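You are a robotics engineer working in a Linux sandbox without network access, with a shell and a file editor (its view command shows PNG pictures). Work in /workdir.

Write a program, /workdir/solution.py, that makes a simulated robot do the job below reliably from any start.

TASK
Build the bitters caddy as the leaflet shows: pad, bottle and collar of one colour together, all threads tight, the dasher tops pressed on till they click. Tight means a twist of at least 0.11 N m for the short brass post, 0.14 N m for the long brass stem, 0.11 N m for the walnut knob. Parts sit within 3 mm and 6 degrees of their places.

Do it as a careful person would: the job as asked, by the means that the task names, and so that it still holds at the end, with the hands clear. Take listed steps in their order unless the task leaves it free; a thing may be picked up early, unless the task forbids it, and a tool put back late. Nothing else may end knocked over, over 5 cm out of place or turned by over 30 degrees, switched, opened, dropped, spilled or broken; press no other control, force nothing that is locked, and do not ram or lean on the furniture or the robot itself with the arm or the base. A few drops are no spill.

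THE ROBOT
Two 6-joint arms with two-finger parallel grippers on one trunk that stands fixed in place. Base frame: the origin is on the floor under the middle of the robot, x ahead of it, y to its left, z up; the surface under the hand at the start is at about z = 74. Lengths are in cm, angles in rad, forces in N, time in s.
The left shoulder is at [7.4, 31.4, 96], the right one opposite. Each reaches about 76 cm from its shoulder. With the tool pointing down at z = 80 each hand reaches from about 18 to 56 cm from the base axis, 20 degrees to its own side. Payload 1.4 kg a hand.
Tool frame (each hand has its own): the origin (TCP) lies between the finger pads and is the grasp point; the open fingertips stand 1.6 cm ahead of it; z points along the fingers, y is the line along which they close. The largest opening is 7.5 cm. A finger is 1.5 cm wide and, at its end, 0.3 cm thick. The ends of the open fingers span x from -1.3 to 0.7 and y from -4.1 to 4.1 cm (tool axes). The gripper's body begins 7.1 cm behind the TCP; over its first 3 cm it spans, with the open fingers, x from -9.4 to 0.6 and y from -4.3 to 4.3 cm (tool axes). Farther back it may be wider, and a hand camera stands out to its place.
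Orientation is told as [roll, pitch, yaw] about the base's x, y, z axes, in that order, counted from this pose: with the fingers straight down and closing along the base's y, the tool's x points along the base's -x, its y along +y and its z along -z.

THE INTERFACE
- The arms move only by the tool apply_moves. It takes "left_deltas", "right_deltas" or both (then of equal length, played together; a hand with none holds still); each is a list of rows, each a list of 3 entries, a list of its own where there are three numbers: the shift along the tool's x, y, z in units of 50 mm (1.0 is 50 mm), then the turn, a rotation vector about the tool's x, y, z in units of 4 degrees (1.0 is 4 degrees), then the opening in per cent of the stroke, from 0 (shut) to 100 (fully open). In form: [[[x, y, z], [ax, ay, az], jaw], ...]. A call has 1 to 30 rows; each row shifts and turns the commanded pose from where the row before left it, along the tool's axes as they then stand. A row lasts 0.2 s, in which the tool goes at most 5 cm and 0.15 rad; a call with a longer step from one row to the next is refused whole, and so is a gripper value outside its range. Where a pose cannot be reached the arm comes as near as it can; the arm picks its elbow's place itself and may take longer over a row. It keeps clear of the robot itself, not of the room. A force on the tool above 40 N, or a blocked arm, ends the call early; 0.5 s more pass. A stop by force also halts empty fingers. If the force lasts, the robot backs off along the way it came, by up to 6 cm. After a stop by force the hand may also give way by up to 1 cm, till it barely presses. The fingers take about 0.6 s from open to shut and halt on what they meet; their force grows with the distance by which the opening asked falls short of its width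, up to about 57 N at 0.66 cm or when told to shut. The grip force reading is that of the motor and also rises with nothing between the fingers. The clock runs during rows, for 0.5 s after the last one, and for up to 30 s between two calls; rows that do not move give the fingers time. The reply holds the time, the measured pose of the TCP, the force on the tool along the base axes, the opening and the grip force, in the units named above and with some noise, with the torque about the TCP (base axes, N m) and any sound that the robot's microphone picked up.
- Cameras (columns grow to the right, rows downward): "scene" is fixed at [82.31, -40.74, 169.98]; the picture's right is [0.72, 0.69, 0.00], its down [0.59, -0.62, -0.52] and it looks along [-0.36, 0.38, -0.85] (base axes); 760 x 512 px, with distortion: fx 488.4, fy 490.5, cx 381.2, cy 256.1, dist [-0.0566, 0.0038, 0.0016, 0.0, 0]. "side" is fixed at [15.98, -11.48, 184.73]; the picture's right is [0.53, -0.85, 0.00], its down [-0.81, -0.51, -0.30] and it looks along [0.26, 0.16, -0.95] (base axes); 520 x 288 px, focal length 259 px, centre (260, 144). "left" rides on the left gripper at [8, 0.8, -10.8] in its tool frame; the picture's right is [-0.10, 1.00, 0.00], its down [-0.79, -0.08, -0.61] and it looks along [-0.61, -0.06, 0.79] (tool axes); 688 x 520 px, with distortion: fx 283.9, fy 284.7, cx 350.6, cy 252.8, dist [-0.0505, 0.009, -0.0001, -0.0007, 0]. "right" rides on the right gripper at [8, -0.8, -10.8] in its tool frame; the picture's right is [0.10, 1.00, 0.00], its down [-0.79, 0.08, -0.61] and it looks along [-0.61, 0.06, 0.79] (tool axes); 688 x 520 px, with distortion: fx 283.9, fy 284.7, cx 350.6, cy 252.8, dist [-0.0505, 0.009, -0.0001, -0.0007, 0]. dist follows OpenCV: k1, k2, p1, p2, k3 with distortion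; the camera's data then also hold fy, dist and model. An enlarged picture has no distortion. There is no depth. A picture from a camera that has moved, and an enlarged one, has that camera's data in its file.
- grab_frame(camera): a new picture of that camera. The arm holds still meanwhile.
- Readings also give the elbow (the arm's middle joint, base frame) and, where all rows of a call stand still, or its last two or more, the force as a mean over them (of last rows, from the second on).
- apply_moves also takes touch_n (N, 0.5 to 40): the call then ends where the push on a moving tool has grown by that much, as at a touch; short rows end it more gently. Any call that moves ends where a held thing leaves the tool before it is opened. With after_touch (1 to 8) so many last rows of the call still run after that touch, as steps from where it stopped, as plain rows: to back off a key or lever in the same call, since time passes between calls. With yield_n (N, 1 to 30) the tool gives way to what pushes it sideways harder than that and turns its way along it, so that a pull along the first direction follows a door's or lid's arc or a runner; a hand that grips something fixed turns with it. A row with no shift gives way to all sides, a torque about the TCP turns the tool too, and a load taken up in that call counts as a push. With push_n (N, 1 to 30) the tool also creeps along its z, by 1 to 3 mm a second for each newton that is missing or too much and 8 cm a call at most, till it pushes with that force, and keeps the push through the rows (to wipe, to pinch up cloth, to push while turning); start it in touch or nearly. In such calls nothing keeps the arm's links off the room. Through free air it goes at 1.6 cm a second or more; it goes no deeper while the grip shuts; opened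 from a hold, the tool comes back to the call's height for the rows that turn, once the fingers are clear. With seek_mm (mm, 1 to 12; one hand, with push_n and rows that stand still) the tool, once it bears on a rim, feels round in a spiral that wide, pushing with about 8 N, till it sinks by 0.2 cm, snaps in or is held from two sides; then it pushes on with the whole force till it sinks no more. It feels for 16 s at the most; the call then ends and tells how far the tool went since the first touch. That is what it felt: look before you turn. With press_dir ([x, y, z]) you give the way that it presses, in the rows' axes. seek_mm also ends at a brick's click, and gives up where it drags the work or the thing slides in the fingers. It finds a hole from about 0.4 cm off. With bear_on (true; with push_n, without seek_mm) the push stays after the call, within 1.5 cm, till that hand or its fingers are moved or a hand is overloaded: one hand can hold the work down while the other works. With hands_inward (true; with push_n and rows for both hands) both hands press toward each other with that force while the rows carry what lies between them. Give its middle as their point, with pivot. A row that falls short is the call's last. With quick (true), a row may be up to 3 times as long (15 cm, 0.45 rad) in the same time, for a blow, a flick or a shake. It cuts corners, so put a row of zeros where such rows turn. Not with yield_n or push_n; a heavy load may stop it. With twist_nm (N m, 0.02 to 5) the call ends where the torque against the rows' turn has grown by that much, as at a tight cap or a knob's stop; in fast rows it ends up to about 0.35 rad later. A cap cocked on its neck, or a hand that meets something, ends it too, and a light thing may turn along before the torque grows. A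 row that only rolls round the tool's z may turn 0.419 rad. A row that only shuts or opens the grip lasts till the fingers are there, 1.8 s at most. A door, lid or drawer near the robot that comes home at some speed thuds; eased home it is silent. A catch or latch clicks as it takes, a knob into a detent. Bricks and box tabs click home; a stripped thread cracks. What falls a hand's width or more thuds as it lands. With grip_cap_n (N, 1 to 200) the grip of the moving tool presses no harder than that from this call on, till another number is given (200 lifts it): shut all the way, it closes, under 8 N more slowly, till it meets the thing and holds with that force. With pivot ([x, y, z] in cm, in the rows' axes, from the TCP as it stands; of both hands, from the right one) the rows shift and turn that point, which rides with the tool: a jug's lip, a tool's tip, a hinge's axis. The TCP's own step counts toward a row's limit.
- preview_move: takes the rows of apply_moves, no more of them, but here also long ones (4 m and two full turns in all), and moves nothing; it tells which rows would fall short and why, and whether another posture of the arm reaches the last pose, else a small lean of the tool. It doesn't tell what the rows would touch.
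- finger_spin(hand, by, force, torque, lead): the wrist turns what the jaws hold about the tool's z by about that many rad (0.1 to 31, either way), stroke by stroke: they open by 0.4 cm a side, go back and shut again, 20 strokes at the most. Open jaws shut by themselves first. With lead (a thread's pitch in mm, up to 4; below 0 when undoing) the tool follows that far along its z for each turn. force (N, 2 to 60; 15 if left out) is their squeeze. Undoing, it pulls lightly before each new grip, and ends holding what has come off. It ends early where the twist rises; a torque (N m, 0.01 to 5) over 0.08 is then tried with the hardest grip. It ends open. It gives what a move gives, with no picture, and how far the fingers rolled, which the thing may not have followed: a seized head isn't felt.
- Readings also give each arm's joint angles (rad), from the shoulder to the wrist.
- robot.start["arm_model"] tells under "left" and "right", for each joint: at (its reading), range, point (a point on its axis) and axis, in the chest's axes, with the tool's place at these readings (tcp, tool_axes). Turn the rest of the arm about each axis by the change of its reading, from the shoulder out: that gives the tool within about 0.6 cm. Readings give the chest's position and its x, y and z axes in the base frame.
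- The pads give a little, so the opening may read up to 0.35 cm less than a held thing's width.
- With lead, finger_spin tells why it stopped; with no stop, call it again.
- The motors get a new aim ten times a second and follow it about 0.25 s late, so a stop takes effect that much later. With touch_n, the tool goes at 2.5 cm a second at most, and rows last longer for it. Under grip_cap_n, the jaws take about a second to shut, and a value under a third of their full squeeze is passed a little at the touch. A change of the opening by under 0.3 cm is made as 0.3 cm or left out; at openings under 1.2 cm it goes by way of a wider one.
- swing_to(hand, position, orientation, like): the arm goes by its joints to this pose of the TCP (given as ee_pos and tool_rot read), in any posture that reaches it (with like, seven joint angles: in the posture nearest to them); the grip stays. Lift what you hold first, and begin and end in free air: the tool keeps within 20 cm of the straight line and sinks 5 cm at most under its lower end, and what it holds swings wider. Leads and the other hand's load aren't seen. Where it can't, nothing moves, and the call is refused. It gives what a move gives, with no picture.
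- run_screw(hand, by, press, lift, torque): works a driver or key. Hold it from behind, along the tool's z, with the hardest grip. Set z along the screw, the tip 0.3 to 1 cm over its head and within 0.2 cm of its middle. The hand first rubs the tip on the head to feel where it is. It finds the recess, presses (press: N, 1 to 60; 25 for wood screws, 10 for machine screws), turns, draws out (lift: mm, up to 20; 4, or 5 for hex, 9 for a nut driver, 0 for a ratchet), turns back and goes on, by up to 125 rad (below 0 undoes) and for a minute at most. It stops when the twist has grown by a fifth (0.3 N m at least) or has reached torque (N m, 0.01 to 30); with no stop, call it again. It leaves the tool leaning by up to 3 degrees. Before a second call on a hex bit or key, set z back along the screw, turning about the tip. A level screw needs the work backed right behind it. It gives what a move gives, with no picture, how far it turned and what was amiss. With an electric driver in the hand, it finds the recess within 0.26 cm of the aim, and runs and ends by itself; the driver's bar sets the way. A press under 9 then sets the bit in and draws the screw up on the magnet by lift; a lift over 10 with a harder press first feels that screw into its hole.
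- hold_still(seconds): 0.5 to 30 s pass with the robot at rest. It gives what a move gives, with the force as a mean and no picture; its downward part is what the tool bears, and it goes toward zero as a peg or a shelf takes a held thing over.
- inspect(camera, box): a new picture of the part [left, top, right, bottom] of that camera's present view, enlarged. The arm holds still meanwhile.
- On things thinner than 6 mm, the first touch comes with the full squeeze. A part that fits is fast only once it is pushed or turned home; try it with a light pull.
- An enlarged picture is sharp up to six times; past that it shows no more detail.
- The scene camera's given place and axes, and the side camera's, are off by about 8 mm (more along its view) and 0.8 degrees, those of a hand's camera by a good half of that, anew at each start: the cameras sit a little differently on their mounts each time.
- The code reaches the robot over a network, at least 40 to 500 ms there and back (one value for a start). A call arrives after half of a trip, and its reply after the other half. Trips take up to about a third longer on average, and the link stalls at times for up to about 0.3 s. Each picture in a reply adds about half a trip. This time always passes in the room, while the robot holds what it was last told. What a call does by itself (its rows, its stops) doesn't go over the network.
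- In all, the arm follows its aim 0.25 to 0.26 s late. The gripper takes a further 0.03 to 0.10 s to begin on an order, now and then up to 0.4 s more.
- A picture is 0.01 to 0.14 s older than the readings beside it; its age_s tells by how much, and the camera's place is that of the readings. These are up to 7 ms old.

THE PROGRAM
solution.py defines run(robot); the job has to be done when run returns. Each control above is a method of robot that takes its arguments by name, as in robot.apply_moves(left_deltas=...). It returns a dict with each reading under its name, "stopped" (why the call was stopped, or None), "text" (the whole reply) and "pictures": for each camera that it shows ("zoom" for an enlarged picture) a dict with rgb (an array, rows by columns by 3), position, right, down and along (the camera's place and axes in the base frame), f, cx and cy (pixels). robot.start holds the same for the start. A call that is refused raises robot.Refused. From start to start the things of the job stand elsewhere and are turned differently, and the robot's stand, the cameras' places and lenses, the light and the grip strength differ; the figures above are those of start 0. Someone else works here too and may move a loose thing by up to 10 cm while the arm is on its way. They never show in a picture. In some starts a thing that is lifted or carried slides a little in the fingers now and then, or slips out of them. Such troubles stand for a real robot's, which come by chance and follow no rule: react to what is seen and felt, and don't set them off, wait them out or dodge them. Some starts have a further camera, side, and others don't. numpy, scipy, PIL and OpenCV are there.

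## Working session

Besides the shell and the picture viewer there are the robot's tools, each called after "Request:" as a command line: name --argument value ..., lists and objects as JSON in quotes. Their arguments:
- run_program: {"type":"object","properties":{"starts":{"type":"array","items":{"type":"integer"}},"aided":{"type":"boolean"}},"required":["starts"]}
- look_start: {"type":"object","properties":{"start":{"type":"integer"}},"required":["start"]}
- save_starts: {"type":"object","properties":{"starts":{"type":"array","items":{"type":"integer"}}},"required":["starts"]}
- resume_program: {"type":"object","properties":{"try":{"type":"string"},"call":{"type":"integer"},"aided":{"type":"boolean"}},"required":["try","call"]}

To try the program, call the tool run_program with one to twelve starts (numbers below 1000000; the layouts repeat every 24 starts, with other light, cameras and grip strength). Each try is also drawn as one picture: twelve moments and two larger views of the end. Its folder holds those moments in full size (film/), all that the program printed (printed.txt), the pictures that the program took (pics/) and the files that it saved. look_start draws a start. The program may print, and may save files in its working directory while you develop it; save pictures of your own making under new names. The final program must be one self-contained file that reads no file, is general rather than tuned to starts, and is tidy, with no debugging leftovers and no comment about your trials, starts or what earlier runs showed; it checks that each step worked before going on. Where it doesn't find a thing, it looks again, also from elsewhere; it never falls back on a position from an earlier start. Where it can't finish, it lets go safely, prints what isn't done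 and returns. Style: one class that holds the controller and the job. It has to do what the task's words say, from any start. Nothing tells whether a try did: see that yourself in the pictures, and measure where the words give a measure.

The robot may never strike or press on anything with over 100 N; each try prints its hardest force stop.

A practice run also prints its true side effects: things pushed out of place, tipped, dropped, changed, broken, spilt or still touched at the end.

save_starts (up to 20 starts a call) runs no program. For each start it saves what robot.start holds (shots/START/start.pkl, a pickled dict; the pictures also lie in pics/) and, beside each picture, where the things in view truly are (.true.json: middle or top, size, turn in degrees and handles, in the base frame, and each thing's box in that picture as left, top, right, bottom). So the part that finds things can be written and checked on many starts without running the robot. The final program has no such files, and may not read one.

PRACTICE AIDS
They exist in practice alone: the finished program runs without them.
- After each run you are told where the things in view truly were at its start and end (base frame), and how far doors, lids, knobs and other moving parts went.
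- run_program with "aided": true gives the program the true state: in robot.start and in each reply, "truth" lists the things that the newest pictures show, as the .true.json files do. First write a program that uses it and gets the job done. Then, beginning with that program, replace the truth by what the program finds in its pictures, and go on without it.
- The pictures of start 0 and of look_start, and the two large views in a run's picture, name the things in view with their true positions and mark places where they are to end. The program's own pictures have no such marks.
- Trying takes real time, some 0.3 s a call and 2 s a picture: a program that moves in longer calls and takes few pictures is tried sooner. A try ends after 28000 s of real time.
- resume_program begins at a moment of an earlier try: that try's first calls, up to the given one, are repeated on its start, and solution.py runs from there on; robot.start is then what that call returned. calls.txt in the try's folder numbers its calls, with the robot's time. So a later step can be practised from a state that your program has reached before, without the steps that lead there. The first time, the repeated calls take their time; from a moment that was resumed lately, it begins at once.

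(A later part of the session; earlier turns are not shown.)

Request:
run_program --starts '[73,84,89,92,74,82]'

```text
start 73: the program ran to its end; ended at 3008 s after 1038 calls; force stops 0; side effects: bc knob is still touched; picture: runs/025_start73/film.png
truly, at the start (base frame, cm): marble caddy base middle [45.0, 6.4, 75.4], turned -133.0 degrees; walnut gallery plate middle [58.3, -26.1, 75.4], turned -90.0 degrees; orange bitters bottle middle [61.3, 37.9, 79.9], turned -92.0 degrees; orange neck collar middle [52.9, 44.3, 75.0], turned -92.0 degrees; red bitters bottle middle [61.6, 50.3, 79.9], turned -92.0 degrees; red neck collar middle [50.2, 31.2, 75.0], turned -80.0 degrees; green bitters bottle middle [61.1, 31.7, 79.9], turned -92.0 degrees; green neck collar middle [53.1, 50.5, 75.0], turned -92.0 degrees; blue bitters bottle middle [61.4, 44.1, 79.9], turned -92.0 degrees; blue neck collar middle [52.8, 38.1, 75.0], turned -92.0 degrees; short brass post middle [51.0, -39.1, 75.4], turned -102.0 degrees; long brass stem middle [62.3, -38.1, 78.4], turned -90.0 degrees; walnut knob middle [46.3, -38.6, 75.8], turned -90.0 degrees; steel dasher top middle [45.4, 44.5, 76.0], turned -92.0 degrees; steel dasher top middle [45.2, 35.2, 76.0], turned -92.0 degrees; steel dasher top middle [45.3, -29.4, 76.0], turned 112.0 degrees
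truly, at the end (base frame, cm): marble caddy base middle [31.8, 1.8, 75.4], turned -134.0 degrees; walnut gallery plate middle [31.9, 1.8, 80.5], turned -45.0 degrees; orange bitters bottle middle [31.7, 7.6, 80.6], turned -134.0 degrees; orange neck collar middle [31.8, 7.7, 83.9], turned -152.0 degrees; red bitters bottle middle [26.1, 1.8, 80.6], turned -177.0 degrees; red neck collar middle [26.0, 1.8, 83.9], turned -122.0 degrees; green bitters bottle middle [31.9, -3.9, 80.6], turned -136.0 degrees; green neck collar middle [31.9, -3.9, 83.9], turned -164.0 degrees; blue bitters bottle middle [37.6, 1.9, 80.6], turned -144.0 degrees; blue neck collar middle [37.6, 1.9, 83.9], turned -176.0 degrees; short brass post middle [31.8, 1.8, 79.1], turned 74.0 degrees; long brass stem middle [31.8, 1.8, 85.3], turned -59.0 degrees; walnut knob middle [31.8, 1.8, 90.5], turned 59.0 degrees; steel dasher top middle [31.7, 7.6, 86.3], turned -106.0 degrees; steel dasher top middle [26.1, 1.8, 86.3], turned 177.0 degrees; steel dasher top middle [31.9, -3.9, 86.3], turned 112.0 degrees

start 84: the program ran to its end; ended at 3082 s after 1061 calls; force stops 0; side effects: bc knob is still touched; picture: runs/025_start84/film.png
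truly, at the start (base frame, cm): marble caddy base middle [46.8, -1.8, 75.4], turned -15.0 degrees; walnut gallery plate middle [58.3, -36.1, 75.4], turned -90.0 degrees; orange bitters bottle middle [57.6, 28.3, 79.9], turned 34.0 degrees; orange neck collar middle [52.6, 34.5, 75.0], turned -89.0 degrees; red bitters bottle middle [60.9, 40.9, 79.9], turned -89.0 degrees; red neck collar middle [52.9, 22.1, 75.0], turned -89.0 degrees; green bitters bottle middle [61.4, 22.3, 79.9], turned -89.0 degrees; green neck collar middle [52.5, 40.7, 75.0], turned -89.0 degrees; blue bitters bottle middle [61.1, 34.7, 79.9], turned -89.0 degrees; blue neck collar middle [47.9, 29.7, 75.0], turned -85.0 degrees; short brass post middle [53.0, -48.6, 75.4], turned -69.0 degrees; long brass stem middle [62.3, -48.1, 78.4], turned -90.0 degrees; walnut knob middle [46.3, -48.6, 75.8], turned -90.0 degrees; steel dasher top middle [45.5, 38.1, 76.0], turned 37.0 degrees; steel dasher top middle [45.3, 25.0, 76.0], turned -89.0 degrees; steel dasher top middle [33.1, -37.9, 75.5], turned 117.0 degrees
truly, at the end (base frame, cm): marble caddy base middle [30.4, 0.2, 75.4], turned -41.0 degrees; walnut gallery plate middle [30.4, 0.1, 80.5], turned -42.0 degrees; orange bitters bottle middle [24.6, -0.1, 80.6], turned -21.0 degrees; orange neck collar middle [24.6, 0.0, 83.9], turned -129.0 degrees; red bitters bottle middle [30.6, -5.6, 80.6], turned -150.0 degrees; red neck collar middle [30.7, -5.5, 83.9], turned -119.0 degrees; green bitters bottle middle [36.2, 0.5, 80.6], turned -119.0 degrees; green neck collar middle [36.1, 0.5, 83.9], turned -132.0 degrees; blue bitters bottle middle [30.1, 6.0, 80.6], turned -125.0 degrees; blue neck collar middle [30.1, 6.1, 83.9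], turned -122.0 degrees; short brass post middle [30.4, 0.2, 79.1], turned 118.0 degrees; long brass stem middle [30.4, 0.2, 85.3], turned -41.0 degrees; walnut knob middle [30.4, 0.2, 90.5], turned 90.0 degrees; steel dasher top middle [24.6, -0.1, 86.3], turned -38.0 degrees; steel dasher top middle [30.6, -5.6, 86.3], turned -102.0 degrees; steel dasher top middle [30.1, 6.0, 86.3], turned -123.0 degrees

start 89: the program ran to its end; ended at 1729 s after 716 calls; force stops 0; side effects: none; picture: runs/025_start89/film.png
truly, at the start (base frame, cm): marble caddy base middle [45.9, 16.6, 75.4], turned -168.0 degrees; walnut gallery plate middle [58.1, -14.8, 75.4], turned -91.0 degrees; orange bitters bottle middle [61.4, 48.1, 79.9], turned -89.0 degrees; orange neck collar middle [50.3, 55.2, 75.0], turned -34.0 degrees; red bitters bottle middle [61.3, 60.5, 79.9], turned -89.0 degrees; red neck collar middle [53.0, 41.9, 75.0], turned -89.0 degrees; green bitters bottle middle [61.5, 41.9, 79.9], turned -89.0 degrees; green neck collar middle [52.8, 60.4, 75.0], turned -89.0 degrees; blue bitters bottle middle [61.4, 54.3, 79.9], turned -89.0 degrees; blue neck collar middle [52.9, 48.1, 75.0], turned -89.0 degrees; short brass post middle [58.0, -27.6, 75.4], turned 119.0 degrees; long brass stem middle [61.9, -26.8, 78.4], turned -91.0 degrees; walnut knob middle [45.9, -27.1, 75.8], turned -91.0 degrees; steel dasher top middle [45.4, 54.2, 76.0], turned -89.0 degrees; steel dasher top middle [45.5, 44.9, 76.0], turned -89.0 degrees; steel dasher top middle [43.4, -10.3, 76.0], turned 63.0 degrees
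truly, at the end (base frame, cm): marble caddy base middle [31.4, 0.8, 75.4], turned -139.0 degrees; walnut gallery plate middle [31.5, 0.8, 80.5], turned -50.0 degrees; orange bitters bottle middle [31.9, 6.5, 80.6], turned -135.0 degrees; orange neck collar middle [50.3, 55.2, 75.0], turned -34.0 degrees; red bitters bottle middle [25.7, 1.1, 80.6], turned 164.0 degrees; red neck collar middle [53.0, 41.9, 75.0], turned -89.0 degrees; green bitters bottle middle [31.0, -5.0, 80.6], turned -149.0 degrees; green neck collar middle [52.8, 60.4, 75.0], turned -89.0 degrees; blue bitters bottle middle [37.2, 0.3, 80.6], turned -162.0 degrees; blue neck collar middle [37.2, 0.4, 83.9], turned -152.0 degrees; short brass post middle [31.4, 0.8, 79.1], turned 58.0 degrees; long brass stem middle [31.4, 0.8, 85.3], turned -49.0 degrees; walnut knob middle [45.9, -27.1, 75.8], turned -91.0 degrees; steel dasher top middle [45.4, 54.2, 76.0], turned -89.0 degrees; steel dasher top middle [45.5, 44.9, 76.0], turned -89.0 degrees; steel dasher top middle [43.4, -10.3, 76.0], turned 63.0 degrees

start 92: the program ran to its end; ended at 2901 s after 1013 calls; force stops 1, the hardest at 40 N; side effects: bc knob is still touched; picture: runs/025_start92/film.png
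truly, at the start (base frame, cm): marble caddy base middle [54.1, 1.4, 75.4], turned -34.0 degrees; walnut gallery plate middle [58.9, -29.4, 75.4], turned -94.0 degrees; orange bitters bottle middle [61.3, 33.3, 79.9], turned -90.0 degrees; orange neck collar middle [52.8, 39.5, 75.0], turned -90.0 degrees; red bitters bottle middle [61.3, 45.7, 79.9], turned -90.0 degrees; red neck collar middle [50.9, 25.8, 75.0], turned -95.0 degrees; green bitters bottle middle [61.3, 27.1, 79.9], turned -90.0 degrees; green neck collar middle [52.8, 45.7, 75.0], turned -90.0 degrees; blue bitters bottle middle [61.3, 39.5, 79.9], turned -90.0 degrees; blue neck collar middle [49.5, 30.9, 75.0], turned 93.0 degrees; short brass post middle [48.9, -24.9, 75.4], turned 118.0 degrees; long brass stem middle [61.1, -42.8, 78.4], turned -93.0 degrees; walnut knob middle [45.1, -42.6, 75.8], turned -93.0 degrees; steel dasher top middle [29.8, 44.6, 75.5], turned -174.0 degrees; steel dasher top middle [45.3, 30.2, 76.0], turned -90.0 degrees; steel dasher top middle [35.1, -26.4, 75.5], turned 57.0 degrees
truly, at the end (base frame, cm): marble caddy base middle [32.2, -0.1, 75.4], turned -44.0 degrees; walnut gallery plate middle [32.2, -0.1, 80.5], turned -46.0 degrees; orange bitters bottle middle [26.4, -0.1, 80.6], turned -146.0 degrees; orange neck collar middle [26.4, -0.1, 83.9], turned -180.0 degrees; red bitters bottle middle [32.2, -5.9, 80.6], turned -152.0 degrees; red neck collar middle [32.1, -5.9, 83.9], turned -31.0 degrees; green bitters bottle middle [38.0, -0.1, 80.6], turned -135.0 degrees; green neck collar middle [38.0, 0.0, 83.9], turned -134.0 degrees; blue bitters bottle middle [32.1, 5.7, 80.6], turned -143.0 degrees; blue neck collar middle [32.1, 5.8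, 83.9], turned 52.0 degrees; short brass post middle [32.2, -0.1, 79.1], turned 76.0 degrees; long brass stem middle [32.2, -0.1, 85.3], turned -52.0 degrees; walnut knob middle [32.2, -0.1, 90.5], turned -4.0 degrees; steel dasher top middle [32.2, -5.9, 86.3], turned 22.0 degrees; steel dasher top middle [26.4, -0.1, 86.3], turned -104.0 degrees; steel dasher top middle [32.1, 5.7, 86.3], turned -169.0 degrees

start 74: the program ran to its end; ended at 2467 s after 961 calls; force stops 0; side effects: bc knob is still touched; picture: runs/025_start74/film.png
truly, at the start (base frame, cm): marble caddy base middle [52.8, 13.8, 75.4], turned 173.0 degrees; walnut gallery plate middle [60.2, -21.1, 75.4], turned -92.0 degrees; orange bitters bottle middle [61.3, 43.1, 79.9], turned -91.0 degrees; orange neck collar middle [50.0, 49.4, 75.0], turned 107.0 degrees; red bitters bottle middle [61.5, 55.5, 79.9], turned -91.0 degrees; red neck collar middle [52.6, 37.1, 75.0], turned -91.0 degrees; green bitters bottle middle [61.1, 36.9, 79.9], turned -91.0 degrees; green neck collar middle [53.0, 55.7, 75.0], turned -91.0 degrees; blue bitters bottle middle [61.4, 49.3, 79.9], turned -91.0 degrees; blue neck collar middle [52.8, 43.3, 75.0], turned -91.0 degrees; short brass post middle [58.3, -33.0, 77.6], turned -92.0 degrees; long brass stem middle [63.8, -33.2, 78.4], turned -92.0 degrees; walnut knob middle [47.8, -33.2, 75.8], turned -92.0 degrees; steel dasher top middle [45.0, 54.2, 76.0], turned 132.0 degrees; steel dasher top middle [45.2, 40.3, 76.0], turned -91.0 degrees; steel dasher top middle [35.4, -21.2, 75.5], turned 173.0 degrees
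truly, at the end (base frame, cm): marble caddy base middle [30.7, 0.4, 75.4], turned 142.0 degrees; walnut gallery plate middle [30.8, 0.4, 80.5], turned -40.0 degrees; orange bitters bottle middle [36.5, 1.1, 80.6], turned -148.0 degrees; orange neck collar middle [36.5, 1.2, 83.9], turned 71.0 degrees; red bitters bottle middle [30.1, 6.2, 80.6], turned -163.0 degrees; red neck collar middle [30.1, 6.2, 83.9], turned -130.0 degrees; green bitters bottle middle [25.0, -0.3, 80.6], turned -161.0 degrees; green neck collar middle [25.0, -0.2, 83.9], turned -159.0 degrees; blue bitters bottle middle [31.4, -5.4, 80.6], turned -164.0 degrees; blue neck collar middle [31.4, -5.3, 83.9], turned -158.0 degrees; short brass post middle [30.7, 0.4, 79.1], turned -20.0 degrees; long brass stem middle [30.7, 0.4, 85.3], turned 44.0 degrees; walnut knob middle [30.7, 0.4, 90.5], turned 4.0 degrees; steel dasher top middle [36.5, 1.1, 86.3], turned 62.0 degrees; steel dasher top middle [30.1, 6.2, 86.3], turned -147.0 degrees; steel dasher top middle [31.4, -5.4, 86.3], turned -137.0 degrees

start 82: the program ran to its end; ended at 2520 s after 976 calls; force stops 0; side effects: none; picture: runs/025_start82/film.png
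truly, at the start (base frame, cm): marble caddy base middle [45.3, 10.0, 75.4], turned -147.0 degrees; walnut gallery plate middle [58.3, -26.1, 75.4], turned -90.0 degrees; orange bitters bottle middle [61.3, 38.3, 79.9], turned -90.0 degrees; orange neck collar middle [50.6, 44.4, 75.0], turned 18.0 degrees; red bitters bottle middle [61.3, 50.7, 79.9], turned -90.0 degrees; red neck collar middle [52.8, 32.1, 75.0], turned -90.0 degrees; green bitters bottle middle [61.3, 32.1, 79.9], turned -90.0 degrees; green neck collar middle [52.8, 50.7, 75.0], turned -90.0 degrees; blue bitters bottle middle [61.3, 44.5, 79.9], turned -90.0 degrees; blue neck collar middle [52.8, 38.3, 75.0], turned -90.0 degrees; short brass post middle [56.8, -38.1, 77.6], turned -90.0 degrees; long brass stem middle [62.3, -38.1, 78.4], turned -90.0 degrees; walnut knob middle [46.3, -38.6, 75.8], turned -90.0 degrees; steel dasher top middle [45.3, 44.5, 76.0], turned -90.0 degrees; steel dasher top middle [45.3, 35.2, 76.0], turned -90.0 degrees; steel dasher top middle [44.9, -28.4, 76.0], turned -116.0 degrees
truly, at the end (base frame, cm): marble caddy base middle [31.1, 0.5, 75.4], turned -134.0 degrees; walnut gallery plate middle [31.2, 0.6, 80.5], turned -47.0 degrees; orange bitters bottle middle [31.1, 6.4, 80.6], turned -145.0 degrees; orange neck collar middle [31.1, 6.4, 84.0], turned 38.0 degrees; red bitters bottle middle [25.4, 0.5, 80.6], turned -177.0 degrees; red neck collar middle [25.3, 0.5, 84.0], turned -135.0 degrees; green bitters bottle middle [31.2, -5.3, 80.6], turned -149.0 degrees; green neck collar middle [31.1, -5.2, 83.9], turned -149.0 degrees; blue bitters bottle middle [37.0, 0.6, 80.6], turned -151.0 degrees; blue neck collar middle [36.9, 0.7, 83.9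], turned -163.0 degrees; short brass post middle [31.1, 0.5, 79.1], turned -13.0 degrees; long brass stem middle [31.1, 0.5, 85.3], turned -71.0 degrees; walnut knob middle [31.1, 0.5, 89.7], turned 38.0 degrees; steel dasher top middle [25.4, 0.6, 86.3], turned 177.0 degrees; steel dasher top middle [31.2, 6.4, 86.3], turned -88.0 degrees; steel dasher top middle [37.0, 0.6, 86.3], turned -114.0 degrees
```

```bash
cd /workdir/runs && for s in 73 84 89 92 74 82; do echo "#### $s"; grep -E "SETBACK|=====|STOPPED|Error" 025_start$s/log.txt | cut -c1-150 | awk '{printf "%s | ", $0} END {print ""}' | sed 's/===== //g; s/ done t=/ t/g'; done
```

```text
#### 73
[58] prepared t=137 cpu=5 | [83] surveyed t=176 cpu=39 | [112] SETBACK something is in the hand's way | [112] before regain t=287 cpu=42 | [275] brass post t785 cpu=49 | [284] SETBACK something is in the hand's way | [284] before regain t=812 cpu=49 | [317] blue bottle t898 cpu=51 | [347] green bottle t976 cpu=52 | [352] SETBACK something is in the hand's way | [352] before regain t=994 cpu=52 | [389] red bottle t1097 cpu=54 | [425] orange bottle t1199 cpu=55 | [457] SETBACK the plate doesn't go on | [457] before regain t=1297 cpu=56 | [479] plate t1359 cpu=57 | [504] SETBACK something is in the hand's way | [504] before regain t=1434 cpu=58 | [601] brass stem t1741 cpu=61 | [637] blue collar t1846 cpu=64 | [670] green collar t1941 cpu=66 | [702] red collar t2030 cpu=69 | [707] SETBACK the orange collar isn't where it was | [707] before regain t=2044 cpu=69 | [744] orange collar t2151 cpu=71 | [786] dasher t2267 cpu=75 | [822] dasher t2363 cpu=78 | [855] dasher t2449 cpu=81 | [893] dasher t2554 cpu=84 | [908] SETBACK something is in the hand's way | [908] before regain t=2596 cpu=85 | [941] SETBACK the knob doesn't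 go on | [941] before regain t=2697 cpu=87 | [954] SETBACK the knob doesn't go on | [954] before regain t=2739 cpu=89 | [973] SETBACK the knob doesn't go on | [973] before regain t=2803 cpu=90 | [1004] SETBACK the knob doesn't come to rest over its seat | [1004] before regain t=2888 cpu=95 | [1020] SETBACK the knob doesn't go on | [1020] before regain t=2947 cpu=97 | [1038] SETBACK the knob doesn't go on |     raise RuntimeError("too many setbacks") | RuntimeError: too many setbacks |     raise RuntimeError("too many setbacks") | RuntimeError: too many setbacks | 
#### 84
[62] prepared t=152 cpu=7 | [87] surveyed t=191 cpu=44 | [91] SETBACK the brass post isn't where it was | [91] before regain t=232 cpu=45 | [121] SETBACK something is in the hand's way | [121] before regain t=310 cpu=48 | [276] brass post t779 cpu=55 | [309] blue bottle t872 cpu=56 | [340] green bottle t952 cpu=58 | [368] red bottle t1025 cpu=59 | [400] orange bottle t1111 cpu=61 | [437] SETBACK the plate doesn't go on | [437] before regain t=1228 cpu=62 | [458] SETBACK the plate doesn't go on | [458] before regain t=1297 cpu=62 | [474] SETBACK the plate doesn't go on | [474] before regain t=1347 cpu=62 | [490] SETBACK the plate doesn't go on | [490] before regain t=1397 cpu=63 | [512] plate t1460 cpu=63 | [555] SETBACK the brass stem doesn't come to rest over its seat | [555] before regain t=1579 cpu=67 | [652] brass stem t1888 cpu=70 | [683] blue collar t1972 cpu=73 | [714] green collar t2056 cpu=75 | [744] red collar t2136 cpu=77 | [775] orange collar t2221 cpu=79 | [807] dasher t2306 cpu=81 | [841] dasher t2397 cpu=84 | [871] SETBACK the dasher doesn't go on | [871] before regain t=2491 cpu=86 | [893] dasher t2553 cpu=89 | [929] dasher t2651 cpu=92 | [963] SETBACK the knob doesn't go on | [963] before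 regain t=2759 cpu=93 | [979] SETBACK the knob doesn't go on | [979] before regain t=2812 cpu=94 | [995] SETBACK the knob doesn't go on | [995] before regain t=2865 cpu=95 | [1011] SETBACK the knob doesn't go on | [1011] before regain t=2916 cpu=96 | [1027] SETBACK the knob doesn't go on | [1027] before regain t=2968 cpu=96 | [1044] SETBACK the knob doesn't go on | [1044] before regain t=3026 cpu=97 | [1061] SETBACK the knob doesn't go on |     raise RuntimeError("too many setbacks") | RuntimeError: too many setbacks |     raise RuntimeError("too many setbacks") | RuntimeError: too many setbacks | 
#### 89
[59] prepared t=117 cpu=5 | [84] surveyed t=143 cpu=43 | [240] brass post t577 cpu=50 | [278] blue bottle t672 cpu=51 | [312] green bottle t751 cpu=53 | [342] red bottle t817 cpu=54 | [372] orange bottle t884 cpu=55 | [405] plate t961 cpu=57 | [454] SETBACK the brass stem doesn't come to rest over its seat | [454] before regain t=1079 cpu=61 | [470] SETBACK the brass stem doesn't go on | [470] before regain t=1127 cpu=63 | [484] SETBACK the brass stem doesn't go on | [484] before regain t=1165 cpu=64 | [500] SETBACK the brass stem doesn't go on | [500] before regain t=1210 cpu=64 | [514] SETBACK the brass stem doesn't go on | [514] before regain t=1248 cpu=65 | [606] brass stem t1502 cpu=68 | [638] blue collar t1578 cpu=70 | [646] SETBACK the green collar isn't where it was | [646] before regain t=1594 cpu=70 | [656] SETBACK the green collar isn't where it was | [656] before regain t=1611 cpu=71 | [670] SETBACK the green collar isn't where it was | [670] before regain t=1641 cpu=72 | [683] SETBACK the green collar isn't where it was | [683] before regain t=1668 cpu=73 | [693] SETBACK the green collar isn't where it was | [693] before regain t=1685 cpu=74 | [703] SETBACK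 the green collar isn't where it was | [703] before regain t=1703 cpu=75 | [716] SETBACK the green collar isn't where it was |     raise RuntimeError("too many setbacks") | RuntimeError: too many setbacks |     raise RuntimeError("too many setbacks") | RuntimeError: too many setbacks | 
#### 92
[62] prepared t=152 cpu=6 | [87] surveyed t=191 cpu=50 | [122] STOPPED stopped in row 5 (right hand): the force on the tool passed its limit at 40 N (the readings are from after the stop); the commanded pose | [122] SETBACK stopped in row 5 (right hand): the force on the tool passed its limit at 40 N (the readings are from after the stop); the commanded pose | [122] before regain t=310 cpu=53 | [271] brass post t744 cpu=59 | [306] blue bottle t844 cpu=60 | [311] SETBACK the green bottle isn't where it was | [311] before regain t=855 cpu=61 | [347] green bottle t951 cpu=62 | [382] red bottle t1048 cpu=63 | [411] orange bottle t1124 cpu=65 | [444] SETBACK the plate doesn't go on | [444] before regain t=1226 cpu=66 | [464] plate t1281 cpu=67 | [505] SETBACK something is in the hand's way | [505] before regain t=1402 cpu=69 | [611] brass stem t1736 cpu=72 | [646] blue collar t1835 cpu=75 | [678] green collar t1925 cpu=77 | [715] red collar t2032 cpu=79 | [745] orange collar t2113 cpu=82 | [780] dasher t2208 cpu=84 | [816] dasher t2301 cpu=87 | [851] dasher t2397 cpu=90 | [888] dasher t2499 cpu=93 | [922] SETBACK the knob doesn't go on | [922] before regain t=2607 cpu=95 | [937] SETBACK the knob doesn't go on | [937] before regain t=2654 cpu=96 | [951] SETBACK the knob doesn't go on | [951] before regain t=2699 cpu=96 | [968] SETBACK the knob doesn't go on | [968] before regain t=2755 cpu=97 | [983] SETBACK the knob doesn't go on | [983] before regain t=2804 cpu=98 | [997] SETBACK the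 knob doesn't go on | [997] before regain t=2849 cpu=99 | [1013] SETBACK the knob doesn't go on |     raise RuntimeError("too many setbacks") | RuntimeError: too many setbacks |     raise RuntimeError("too many setbacks") | RuntimeError: too many setbacks | 
#### 74
[69] prepared t=138 cpu=7 | [94] surveyed t=167 cpu=45 | [208] brass post t517 cpu=48 | [242] blue bottle t602 cpu=50 | [276] green bottle t685 cpu=51 | [310] red bottle t771 cpu=52 | [338] orange bottle t833 cpu=53 | [375] SETBACK the plate doesn't go on | [375] before regain t=936 cpu=54 | [391] SETBACK the plate doesn't go on | [391] before regain t=981 cpu=54 | [409] SETBACK the plate doesn't go on | [409] before regain t=1032 cpu=55 | [432] plate t1091 cpu=56 | [545] brass stem t1405 cpu=59 | [580] blue collar t1489 cpu=62 | [616] green collar t1584 cpu=64 | [645] SETBACK the red collar doesn't go on | [645] before regain t=1662 cpu=66 | [660] red collar t1694 cpu=68 | [691] orange collar t1769 cpu=70 | [729] dasher t1860 cpu=73 | [763] dasher t1937 cpu=77 | [800] dasher t2016 cpu=82 | [838] dasher t2102 cpu=86 | [869] SETBACK the knob doesn't go on | [869] before regain t=2192 cpu=88 | [885] SETBACK the knob doesn't go on | [885] before regain t=2240 cpu=89 | [901] SETBACK the knob doesn't go on | [901] before regain t=2288 cpu=90 | [917] SETBACK the knob doesn't go on | [917] before regain t=2336 cpu=91 | [931] SETBACK the knob doesn't go on | [931] before regain t=2378 cpu=92 | [947] SETBACK the knob doesn't go on | [947] before regain t=2426 cpu=93 | [961] SETBACK the knob doesn't go on |     raise RuntimeError("too many setbacks") | RuntimeError: too many setbacks |     raise RuntimeError("too many setbacks") | RuntimeError: too many setbacks | 
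#### 82
[59] prepared t=119 cpu=6 | [84] surveyed t=148 cpu=35 | [194] brass post t487 cpu=38 | [225] blue bottle t561 cpu=39 | [259] green bottle t646 cpu=41 | [289] red bottle t719 cpu=43 | [320] orange bottle t791 cpu=44 | [356] plate t882 cpu=45 | [401] SETBACK the brass stem doesn't come to rest over its seat | [401] before regain t=994 cpu=50 | [497] brass stem t1270 cpu=53 | [527] blue collar t1342 cpu=56 | [557] green collar t1415 cpu=58 | [586] red collar t1484 cpu=61 | [620] orange collar t1561 cpu=64 | [653] dasher t1636 cpu=67 | [681] SETBACK the dasher doesn't go on | [681] before regain t=1708 cpu=68 | [703] dasher t1752 cpu=71 | [737] dasher t1832 cpu=74 | [769] dasher t1903 cpu=77 | [803] SETBACK the knob doesn't go on | [803] before regain t=2000 cpu=79 | [950] STOPPED stopped in row 20 (right hand): the held thing left the tool; the commanded pose is now the measured one | [950] SETBACK stopped in row 20 (right hand): the held thing left the tool; the commanded pose is now the measured one | [950] before regain t=2450 cpu=82 | [974] knob t2513 cpu=84 | 
```

```bash
cd /workdir/runs && awk '/install knob/{f=1} f' 025_start82/log.txt | cut -c1-200; echo; awk '/install knob/{f=1} f' 025_start74/log.txt | head -40 | cut -c1-200
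```

```text
[769] install knob
[772]   hold [ 47.2 -38.8  76.3] tilt 0 q [-0.23  0.96  1.28  0.92  1.6   0.25]
[775]     saw knob True 0.98 [-0.41  0.26  0.28 -0.02  0.11  1.37]
[775]   hold [ 46.8 -38.5  76.5] tilt 0 q [-0.22  0.94  1.31  0.92  1.6   0.23]
[779]     saw knob True 0.94 [ 0.02 -0.    0.06 -0.28 -0.53  0.86]
[792]     held 0.95 [ 0.05  0.03 -0.04  0.19 -1.55  0.01] grasp [  0.2   0.    2.3  45.9 172.7   0.7]
[792]     caddy True 0.52 [ 0.33 -0.17  0.08 -0.03 -0.24 -0.15]
[799]   wiggle 0 [ 0.04  0.01  0.67 -0.27 -0.56  0.17]
[800]   wiggle 0.6 [-0.03 -0.03  0.66 -0.21 -0.46  0.17]
[801]   wiggle 1.1 [-0.01 -0.04  0.65 -0.39 -0.42  0.17]
[802]   wiggle 1.6 [-0.05 -0.06  0.66 -0.26 -0.3   0.17]
[803]   wiggle 2.2 [-0.05 -0.07  0.66 -0.31 -0.27  0.17]
[803]   down [-0.05 -0.07  0.66 -0.31 -0.27  0.17]
[803] SETBACK the knob doesn't go on
[803] ===== before regain t=2000 cpu=79
[804] install knob
[809]     held 0.87 [-0.07  0.01  0.06 -0.15 -0.46  0.01] grasp [  0.1   0.    2.3  45.7 172.2   0.7]
[809]     caddy True 0.53 [ 0.12 -0.02  0.01  0.15 -0.04  0.02]
[816]   wiggle 0 [-0.03  0.11  0.64 -0.06 -0.12  0.01]
[817]   wiggle 0.6 [-0.06  0.06  0.65 -0.1  -0.16  0.3 ]
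[818]   wiggle 1.1 [-0.08  0.04  0.65 -0.4  -0.12  0.26]
[819]   wiggle 1.6 [-0.1   0.    0.65 -0.45 -0.09  0.32]
[820]   wiggle 2.2 [ 0.09 -0.09  0.62 -0.19 -0.44  0.42]
[820]   down [ 0.09 -0.09  0.62 -0.19 -0.44  0.42]
[830]     caddy True 0.5 [-0.06  0.01 -0.1  -0.08  0.32 -0.17]
[834]   stroke 0 [0.07, 0.08] 4.25
[843]   stroke 1 [0.07, 0.09] 3.07
[852]   stroke 2 [0.11, 0.06] 3.07
[861]   stroke 3 [0.08, 0.12] 3.07
[870]   stroke 4 [0.09, 0.07] 3.07
[879]   stroke 5 [0.02, 0.09] 3.07
[888]   stroke 6 [0.05, 0.14] 3.07
[897]   stroke 7 [0.09, 0.07] 3.07
[906]   stroke 8 [0.05, 0.08] 3.1
[915]   stroke 9 [0.07, 0.09] 3.1
[924]   stroke 10 [0.07, 0.13] 3.1
[933]   stroke 11 [0.12, 0.05] 3.1
[942]   stroke 12 [0.2, 0.36] 3.07
[950] STOPPED stopped in row 20 (right hand): the held thing left the tool; the commanded pose is now the measured one
[950] SETBACK stopped in row 20 (right hand): the held thing left the tool; the commanded pose is now the measured one
[950] ===== before regain t=2450 cpu=82
[952] install knob
[957]     caddy True 0.49 [ 0.01  0.07  0.02  0.03 -0.05 -0.06]
[961]   stroke 0 [0.08, 0.04] 4.39
[970]   stroke 1 [0.32, 0.34] 3.05
[974]     caddy True 0.52 [-0.16  0.05  0.04 -0.45 -0.09 -0.02]
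[974]     saw knob True 0.99 [ 0.28 -0.28 -0.74 -0.4  -0.69  0.55]
[974]   confirm [   0.02    0.11   -0.14    0.09    1.4  -140.48]
[974] ===== knob done t=2513 cpu=84

[838] install knob
[840]   hold [ 48.3 -34.8  75.9] tilt 0 q [-0.13  0.96  1.3   0.85  1.55  0.45]
[843]     saw knob True 0.9 [-0.8  -0.    0.5  -0.19  0.52 -0.12]
[843]   hold [ 47.5 -34.8  76.4] tilt 1 q [-0.13  0.93  1.34  0.85  1.56  0.45]
[848]     saw knob True 0.86 [-0.01 -0.03  0.08 -0.22 -0.26 -0.73]
[858]     held 0.89 [ 0.2   0.02  0.    0.07  2.89 -0.01] grasp [   0.1    0.     2.3  -45.7 -171.6    1.2]
[858]     caddy True 0.51 [ 0.07 -0.08  0.01  0.29  0.32 -0.43]
[865]   wiggle 0 [ 0.05  0.    0.59 -0.16 -0.7   0.34]
[866]   wiggle 0.6 [ 0.06  0.01  0.63 -0.43 -0.86  0.33]
[867]   wiggle 1.1 [ 0.01 -0.06  0.62 -0.18 -0.54  0.22]
[868]   wiggle 1.6 [ 0.01 -0.04  0.62 -0.26 -0.63  0.22]
[869]   wiggle 2.2 [ 0.   -0.09  0.63 -0.14 -0.57  0.11]
[869]   down [ 0.   -0.09  0.63 -0.14 -0.57  0.11]
[869] SETBACK the knob doesn't go on
[869] ===== before regain t=2192 cpu=88
[870] install knob
[874]     held 0.94 [ 0.06 -0.01  0.02  0.15  2.67 -0.03] grasp [   0.2    0.     2.3  -45.1 -169.1    2.1]
[874]     caddy True 0.52 [-0.09  0.09 -0.06  0.14 -0.06 -0.  ]
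[881]   wiggle 0 [ 0.01 -0.05  0.66 -0.67 -0.78  0.04]
[882]   wiggle 0.6 [-0.01 -0.14  0.68 -0.17 -0.15 -0.  ]
[883]   wiggle 1.1 [-0.01 -0.14  0.66 -0.41 -0.26 -0.08]
[884]   wiggle 1.6 [-0.04 -0.16  0.68 -0.47 -0.35 -0.02]
[885]   wiggle 2.2 [-0.06 -0.17  0.66 -0.38 -0.42 -0.01]
[885]   down [-0.06 -0.17  0.66 -0.38 -0.42 -0.01]
[885] SETBACK the knob doesn't go on
[885] ===== before regain t=2240 cpu=89
[886] install knob
[890]     held 0.91 [ 0.05  0.01  0.02 -0.12  2.18  0.02] grasp [   0.3    0.     2.4  -44.5 -167.     3.1]
[890]     caddy True 0.55 [ 0.16  0.04 -0.04  0.4  -0.2  -0.23]
[897]   wiggle 0 [ 0.06 -0.04  0.66  0.04 -0.49  0.16]
[898]   wiggle 0.6 [ 0.03 -0.05  0.7  -0.   -0.46  0.15]
[899]   wiggle 1.1 [ 0.06 -0.07  0.68 -0.08 -0.47  0.31]
[900]   wiggle 1.6 [ 0.04 -0.11  0.67 -0.11 -0.59  0.04]
[901]   wiggle 2.2 [ 0.05 -0.09  0.68  0.01 -0.54  0.27]
[901]   down [ 0.05 -0.09  0.68  0.01 -0.54  0.27]
[901] SETBACK the knob doesn't go on
[901] ===== before regain t=2288 cpu=90
[902] install knob
[906]     held 0.93 [ 0.07 -0.01 -0.03  0.12  1.57 -0.03] grasp [   0.3    0.     2.3  -44.1 -165.5    3.5]
[906]     caddy True 0.51 [-0.04 -0.08 -0.01 -0.31  0.05  0.02]
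```

```bash
cd /workdir/runs && awk '$1>=938 && $1<=974' 025_start82/trace.txt | cut -c1-220
```

```text
938 apply r 2 t 2411.9 [31.82, 0.16, 90.7] [0.031, 0.021, 2.491] w 4.39 0.0 F [1.59, 1.66, -0.84] [0.03, 0.0, -0.06]
939 apply r 14 t 2415.3 [31.81, 0.08, 90.8] [0.03, 0.023, 2.496] w 4.39 0.2 F [1.3, 1.4, -0.6] [0.03, 0.02, 0.02]
940 apply r 2 t 2417.0 [31.87, 0.07, 90.81] [0.03, 0.023, 2.494] w 3.12 27.5 F [-1.29, -1.76, -0.22] [0.0, -0.06, -0.04]
941 apply r 21 t 2421.9 [31.58, -0.1, 90.82] [-0.017, 0.049, 0.907] w 3.1 27.5 F [-3.5, -4.2, 0.8] [0.0, 0.04, 0.2]
942 apply r 21 t 2426.7 [31.52, 0.0, 90.48] [-0.035, -0.019, -0.672] w 3.07 25.7 F [2.9, 2.7, -0.1] [0.13, -0.04, 0.36]
943 apply r 2 t 2427.8 [31.52, 0.03, 90.49] [-0.033, -0.019, -0.677] w 3.07 26.6 F [4.1, 3.8, -0.4] [0.08, -0.04, 0.35]
944 apply r 2 t 2429.4 [31.47, 0.04, 90.48] [-0.035, -0.017, -0.67] w 4.37 0.0 F [-0.23, -0.77, -0.3] [-0.01, -0.01, 0.06]
945 apply r 30 t 2436.1 [31.77, 0.07, 90.89] [0.032, 0.044, 2.037] w 4.37 0.0 F [6.9, 9.5, 1.4] [-0.09, 0.07, -0.07]
946 apply r 10 t 2438.8 [31.8, 0.01, 90.91] [0.045, 0.023, 2.534] w 4.37 0.0 F [3.6, 4.7, -0.5] [-0.03, 0.03, -0.11]
947 apply r 2 t 2439.8 [31.79, 0.01, 90.89] [0.045, 0.023, 2.534] w 4.37 0.1 F [3.07, 4.15, 0.75] [-0.04, 0.01, -0.07]
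948 apply r 14 t 2443.3 [31.81, 0.1, 91.08] [0.042, 0.021, 2.541] w 4.37 0.1 F [0.3, -1.2, -0.6] [-0.01, 0.01, 0.06]
949 apply r 2 t 2444.9 [31.85, 0.11, 91.1] [0.04, 0.019, 2.539] w 3.07 27.5 F [-0.54, -0.82, -0.04] [-0.04, -0.01, -0.04]
950 apply r 21 t 2449.6 [33.01, 1.87, 90.91] [-0.026, -0.045, 0.958] w 0.34 0.2 F [1.7, 1.2, 0.0] [0.05, -0.01, -0.02] stopped in row 20 (right hand): the held thing left the tool; the commanded pose is now the measured 
951 apply r 2 t 2450.9 [32.96, 1.81, 90.91] [-0.026, -0.044, 0.958] w 1.49 0.0 F [0.6, 0.32, -0.49] [0.09, -0.05, -0.02]
952 apply r 13 t 2454.1 [33.31, 2.1, 95.58] [-0.023, -0.068, 0.887] w 1.49 0.2 F [-5.4, -5.7, -2.9] [0.04, -0.05, 0.04]
953 apply r 2 t 2455.4 [33.35, 2.16, 95.57] [-0.025, -0.068, 0.887] w 4.39 0.1 F [-5.8, -6.66, -3.09] [0.06, -0.02, 0.0]
954 swing r 0 t 2456.2 [33.25, 2.28, 95.61] [-0.023, -0.07, 0.89] w 4.39 0.1 F [3.3, 3.7, 1.5] [-0.02, 0.05, 0.07]
955 apply r 21 t 2461.3 [31.86, -0.05, 95.65] [0.028, 0.021, 2.485] w 4.39 0.0 F [2.4, 5.9, 1.4] [0.02, -0.06, -0.08]
956 apply r 14 t 2464.8 [31.72, -0.02, 95.75] [0.033, 0.023, 2.487] w 4.39 0.1 F [0.8, 0.8, 0.3] [-0.04, 0.09, 0.05]
958 apply r 7 t 2468.0 [31.77, 0.24, 91.36] [0.023, 0.022, 2.489] w 4.39 0.0 F [2.2, 2.6, 3.0] [-0.08, 0.08, -0.04]
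959 apply r 14 t 2471.5 [31.87, 0.2, 91.21] [0.024, 0.024, 2.491] w 4.39 0.0 F [-1.8, -2.7, -1.5] [0.02, 0.02, -0.01]
960 apply r 21 t 2476.4 [31.75, 0.03, 91.33] [-0.021, 0.038, 0.892] w 4.39 0.1 F [-0.6, -0.8, -0.3] [0.05, 0.05, 0.08]
961 apply r 21 t 2481.2 [31.66, -0.29, 90.66] [-0.046, -0.023, -0.71] w 4.39 0.0 F [6.7, 8.4, 0.8] [-0.05, 0.1, 0.04]
962 apply r 2 t 2482.3 [31.66, -0.2, 90.82] [-0.04, -0.022, -0.717] w 4.39 0.1 F [3.5, 2.8, -1.3] [-0.05, -0.02, 0.08]
963 apply r 2 t 2483.4 [31.66, -0.2, 90.82] [-0.039, -0.022, -0.717] w 4.39 0.0 F [2.38, 2.58, -0.53] [-0.03, 0.04, 0.05]
964 apply r 30 t 2490.0 [31.8, 0.0, 91.43] [0.016, 0.04, 1.988] w 4.39 0.1 F [4.5, 5.7, 2.2] [-0.08, 0.03, -0.07]
965 apply r 10 t 2492.7 [31.91, 0.16, 91.32] [0.032, 0.028, 2.491] w 4.39 0.1 F [3.8, 4.8, 0.4] [-0.04, -0.01, -0.06]
966 apply r 2 t 2493.8 [31.91, 0.16, 91.32] [0.032, 0.028, 2.491] w 4.39 0.1 F [3.1, 4.0, 0.5] [-0.05, 0.02, -0.06]
967 apply r 14 t 2497.2 [31.83, 0.0, 91.37] [0.035, 0.026, 2.489] w 4.39 0.0 F [-0.7, -2.2, -1.6] [0.05, -0.03, 0.01]
968 apply r 2 t 2498.9 [31.85, 0.11, 91.37] [0.03, 0.028, 2.491] w 3.07 27.3 F [-0.26, -0.78, -0.19] [0.07, -0.02, 0.02]
969 apply r 21 t 2503.8 [31.75, 0.07, 91.42] [-0.023, 0.031, 0.918] w 3.05 26.6 F [1.7, 2.0, 2.0] [0.05, 0.13, 0.32]
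970 apply r 21 t 2508.6 [31.56, 0.01, 91.05] [-0.033, -0.019, -0.684] w 3.05 26.1 F [-0.3, -0.2, 3.1] [0.08, -0.11, 0.34]
971 apply r 2 t 2509.7 [31.54, 0.03, 91.08] [-0.033, -0.017, -0.688] w 3.05 26.8 F [1.9, 2.6, 0.0] [0.02, -0.01, 0.21]
972 apply r 2 t 2511.0 [31.62, 0.04, 91.13] [-0.031, -0.016, -0.703] w 4.44 0.1 F [1.77, 2.41, 0.23] [-0.03, 0.06, 0.09]
973 apply r 8 t 2513.2 [31.7, 0.19, 96.61] [-0.016, -0.017, -0.701] w 4.44 0.1 F [-4.7, -4.3, -4.7] [0.07, -0.06, -0.01]
```

```bash
cd /workdir/runs && t(){ echo "## $1"; awk -v a=$2 -v b=$3 '$1>=a && $1<=b' 025_start$1/trace.txt | cut -c1-200; }; t 73 105 112; t 73 279 284; t 73 349 352; t 73 499 504; t 73 903 908; t 84 116 121; t 92 116 122; t 92 500 505
```

```text
## 73
105 apply r 2 t 271.4 [31.08, -23.63, 75.82] [-0.007, 0.003, 2.37] w 3.02 0.0 F [-0.12, -0.44, -0.97] [0.02, 0.03, 0.03]
106 apply r 9 t 274.2 [31.31, -23.32, 80.16] [-0.019, 0.007, 2.369] w 3.02 0.0 F [0.2, 0.2, -2.6] [0.05, -0.02, 0.04]
107 apply r 2 t 275.6 [31.32, -23.32, 80.17] [-0.019, 0.007, 2.369] w 3.02 0.1 F [0.2, -0.26, -2.87] [0.04, -0.02, 0.0]
108 swing r 0 t 276.8 [31.32, -23.3, 80.15] [-0.021, 0.007, 2.37] w 3.02 0.1 F [0.4, -0.1, 0.4] [0.0, 0.01, 0.02]
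109 apply r 30 t 283.6 [23.8, -28.22, 87.46] [-0.398, -0.089, 0.623] w 3.02 0.1 F [2.2, 1.1, 0.5] [0.01, 0.08, 0.04]
110 apply r 17 t 284.8 [23.8, -28.22, 87.45] [-0.398, -0.089, 0.623] w 3.02 0.1 F [1.5, 0.9, 0.6] [0.0, 0.1, 0.05]
111 apply r 14 t 286.0 [23.79, -28.22, 87.45] [-0.398, -0.089, 0.623] w 3.02 0.0 F [1.7, 1.0, 0.4] [0.03, 0.08, 0.05]
112 apply r 23 t 287.1 [23.79, -28.22, 87.45] [-0.398, -0.089, 0.623] w 3.02 0.1 F [2.6, 1.4, 1.3] [0.03, 0.06, 0.05]
## 73
279 apply l 16 t 798.0 [61.31, 43.94, 88.62] [-0.014, -0.63, 0.279] w 3.38 0.1 F [-9.5, -1.8, -0.6] [-0.04, 0.03, -0.01]
280 apply l 14 t 801.8 [61.12, 44.16, 88.18] [-0.007, -0.621, 0.281] w 3.38 0.0 F [-4.3, -1.6, -0.7] [0.01, -0.03, 0.0]
282 apply l 2 t 804.2 [61.13, 43.89, 88.29] [-0.005, -0.62, 0.267] w 3.38 0.0 F [5.7, 1.3, -1.3] [-0.01, 0.02, 0.04]
283 apply l 14 t 808.0 [60.97, 43.9, 88.23] [-0.012, -0.619, 0.27] w 3.38 0.0 F [-1.7, -0.3, -0.7] [0.0, 0.0, -0.01]
284 apply l 14 t 811.8 [61.51, 44.0, 89.37] [-0.007, -0.644, 0.272] w 3.38 0.2 F [-3.5, -0.3, -1.6] [0.01, -0.01, -0.03]
## 73
349 swing l 0 t 980.0 [32.11, -5.04, 90.34] [-0.03, -0.569, -0.929] w 3.39 0.0 F [0.6, -1.0, 2.2] [0.03, 0.01, 0.03]
350 apply l 28 t 986.7 [61.32, 50.49, 89.06] [0.007, -0.639, 0.316] w 3.39 0.0 F [-7.3, -2.2, 0.6] [0.02, 0.08, 0.01]
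351 apply l 14 t 990.4 [61.16, 50.04, 87.94] [-0.003, -0.614, 0.321] w 3.39 0.0 F [-2.2, 0.7, -0.9] [0.01, -0.03, -0.02]
352 apply l 14 t 994.2 [61.42, 50.14, 89.55] [-0.007, -0.642, 0.323] w 3.39 0.1 F [-1.7, -0.9, -0.7] [0.01, 0.0, -0.03]
## 73
499 apply r 30 t 1419.3 [36.43, 12.54, 86.28] [0.125, -0.305, -1.019] w 1.81 39.9 F [-6.2, -10.4, -2.0] [0.04, -0.03, -0.02]
500 apply r 2 t 1420.7 [36.35, 12.49, 85.79] [0.117, -0.309, -1.018] w 1.81 39.2 F [-3.3, -4.9, -0.8] [0.02, 0.07, 0.03]
501 apply r 2 t 1422.1 [36.34, 12.49, 85.58] [0.115, -0.311, -1.016] w 1.81 39.7 F [1.5, 1.5, -1.0] [0.02, 0.03, -0.01]
502 apply r 14 t 1425.9 [36.44, 12.13, 85.35] [0.107, -0.318, -1.012] w 1.81 40.2 F [-2.6, -2.9, -2.4] [0.0, 0.0, -0.06]
503 apply r 14 t 1429.7 [36.29, 12.14, 85.38] [0.108, -0.317, -1.012] w 1.81 39.4 F [2.0, 4.8, -0.3] [-0.03, -0.01, -0.02]
504 apply r 14 t 1433.5 [36.07, 11.82, 84.7] [0.094, -0.326, -1.009] w 1.81 39.7 F [-4.9, -9.1, -2.9] [0.03, -0.01, 0.05]
## 73
903 apply r 14 t 2584.0 [46.31, -38.78, 80.63] [0.019, -0.004, -0.539] w 4.77 0.1 F [-1.8, 0.8, 0.0] [-0.01, -0.01, 0.01]
905 apply r 3 t 2586.4 [46.14, -38.73, 79.22] [0.019, -0.007, -0.529] w 4.77 0.1 F [-0.3, -0.3, 1.3] [0.05, 0.02, -0.06]
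906 apply r 6 t 2588.5 [46.07, -38.65, 76.7] [0.017, 0.0, -0.527] w 4.77 0.2 F [-0.7, -0.3, 1.7] [0.05, 0.03, -0.03]
907 apply r 14 t 2592.3 [45.9, -38.74, 76.33] [0.016, 0.002, -0.529] w 4.77 0.1 F [-0.1, 0.1, -1.2] [-0.03, 0.03, -0.04]
908 apply r 14 t 2596.1 [46.79, -38.92, 77.16] [0.023, -0.026, -0.527] w 4.77 0.0 F [4.5, -0.5, -0.2] [-0.01, 0.06, 0.03]
## 84
116 apply r 2 t 298.8 [30.54, -24.94, 80.41] [-0.05, -0.005, 2.311] w 3.02 0.0 F [0.21, -0.36, -2.83] [0.06, -0.03, -0.01]
117 swing r 0 t 300.1 [30.55, -24.92, 80.41] [-0.053, -0.007, 2.311] w 3.02 0.1 F [0.1, -0.6, -0.5] [0.02, 0.01, 0.03]
118 apply r 30 t 306.9 [23.04, -29.14, 86.91] [-0.379, -0.093, 0.667] w 3.02 0.0 F [1.6, 0.0, 0.8] [0.03, 0.1, 0.06]
119 apply r 18 t 308.0 [23.03, -29.14, 86.91] [-0.379, -0.093, 0.667] w 3.02 0.1 F [2.2, -0.2, 1.7] [0.03, 0.06, 0.08]
120 apply r 14 t 309.2 [23.03, -29.14, 86.91] [-0.379, -0.093, 0.667] w 3.02 0.1 F [1.0, 0.1, 0.1] [0.02, 0.07, 0.04]
121 apply r 24 t 310.4 [23.02, -29.14, 86.9] [-0.379, -0.093, 0.667] w 3.02 0.0 F [1.6, -0.4, 1.2] [0.0, 0.11, 0.08]
## 92
116 apply r 14 t 295.4 [31.35, -23.77, 80.46] [-0.015, -0.78, 0.791] w 3.04 0.0 F [-1.0, 0.0, -1.0] [0.0, 0.01, -0.02]
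117 apply r 14 t 299.1 [31.63, -23.73, 80.68] [-0.021, -0.784, 0.789] w 3.04 0.1 F [2.0, -0.5, -0.4] [-0.02, 0.1, -0.02]
118 apply r 14 t 302.9 [31.4, -23.78, 80.51] [-0.011, -0.782, 0.787] w 3.04 0.1 F [-0.1, 1.1, 2.9] [-0.05, 0.14, -0.1]
120 apply r 4 t 305.6 [31.4, -23.94, 79.01] [-0.014, -0.773, 0.782] w 3.04 0.1 F [0.1, -0.5, 2.5] [0.05, 0.08, 0.0]
121 apply r 11 t 308.7 [31.43, -24.04, 76.47] [-0.011, -0.77, 0.78] w 3.04 0.1 F [1.0, 0.5, 2.9] [0.02, 0.09, -0.02]
122 apply r 14 t 310.4 [31.42, -23.9, 76.47] [-0.01, -0.775, 0.78] w 3.04 0.0 F [0.6, -0.8, 0.6] [-0.06, 0.0, -0.02] stopped in row 5 (right hand): the force on the tool passed its limit at 40 N (the 
## 92
501 apply r 2 t 1389.5 [36.96, 12.26, 88.08] [0.166, -0.309, -1.037] w 1.8 42.0 F [-0.7, 0.5, 0.1] [-0.03, -0.02, 0.04]
502 apply r 2 t 1390.9 [36.72, 12.34, 88.25] [0.168, -0.31, -1.032] w 1.8 42.7 F [-5.3, -7.8, -3.6] [0.14, 0.07, -0.04]
503 apply r 14 t 1394.6 [37.07, 12.65, 88.83] [0.188, -0.302, -1.042] w 1.8 42.0 F [-3.7, -5.8, -2.0] [0.14, -0.07, 0.05]
504 apply r 14 t 1398.5 [37.13, 12.29, 88.13] [0.169, -0.309, -1.033] w 1.8 41.6 F [1.9, 4.2, -0.8] [0.1, -0.04, -0.02]
505 apply r 14 t 1402.2 [36.59, 11.67, 87.3] [0.136, -0.323, -1.028] w 1.8 41.7 F [-2.8, -3.9, -3.5] [0.07, 0.01, 0.01]
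```

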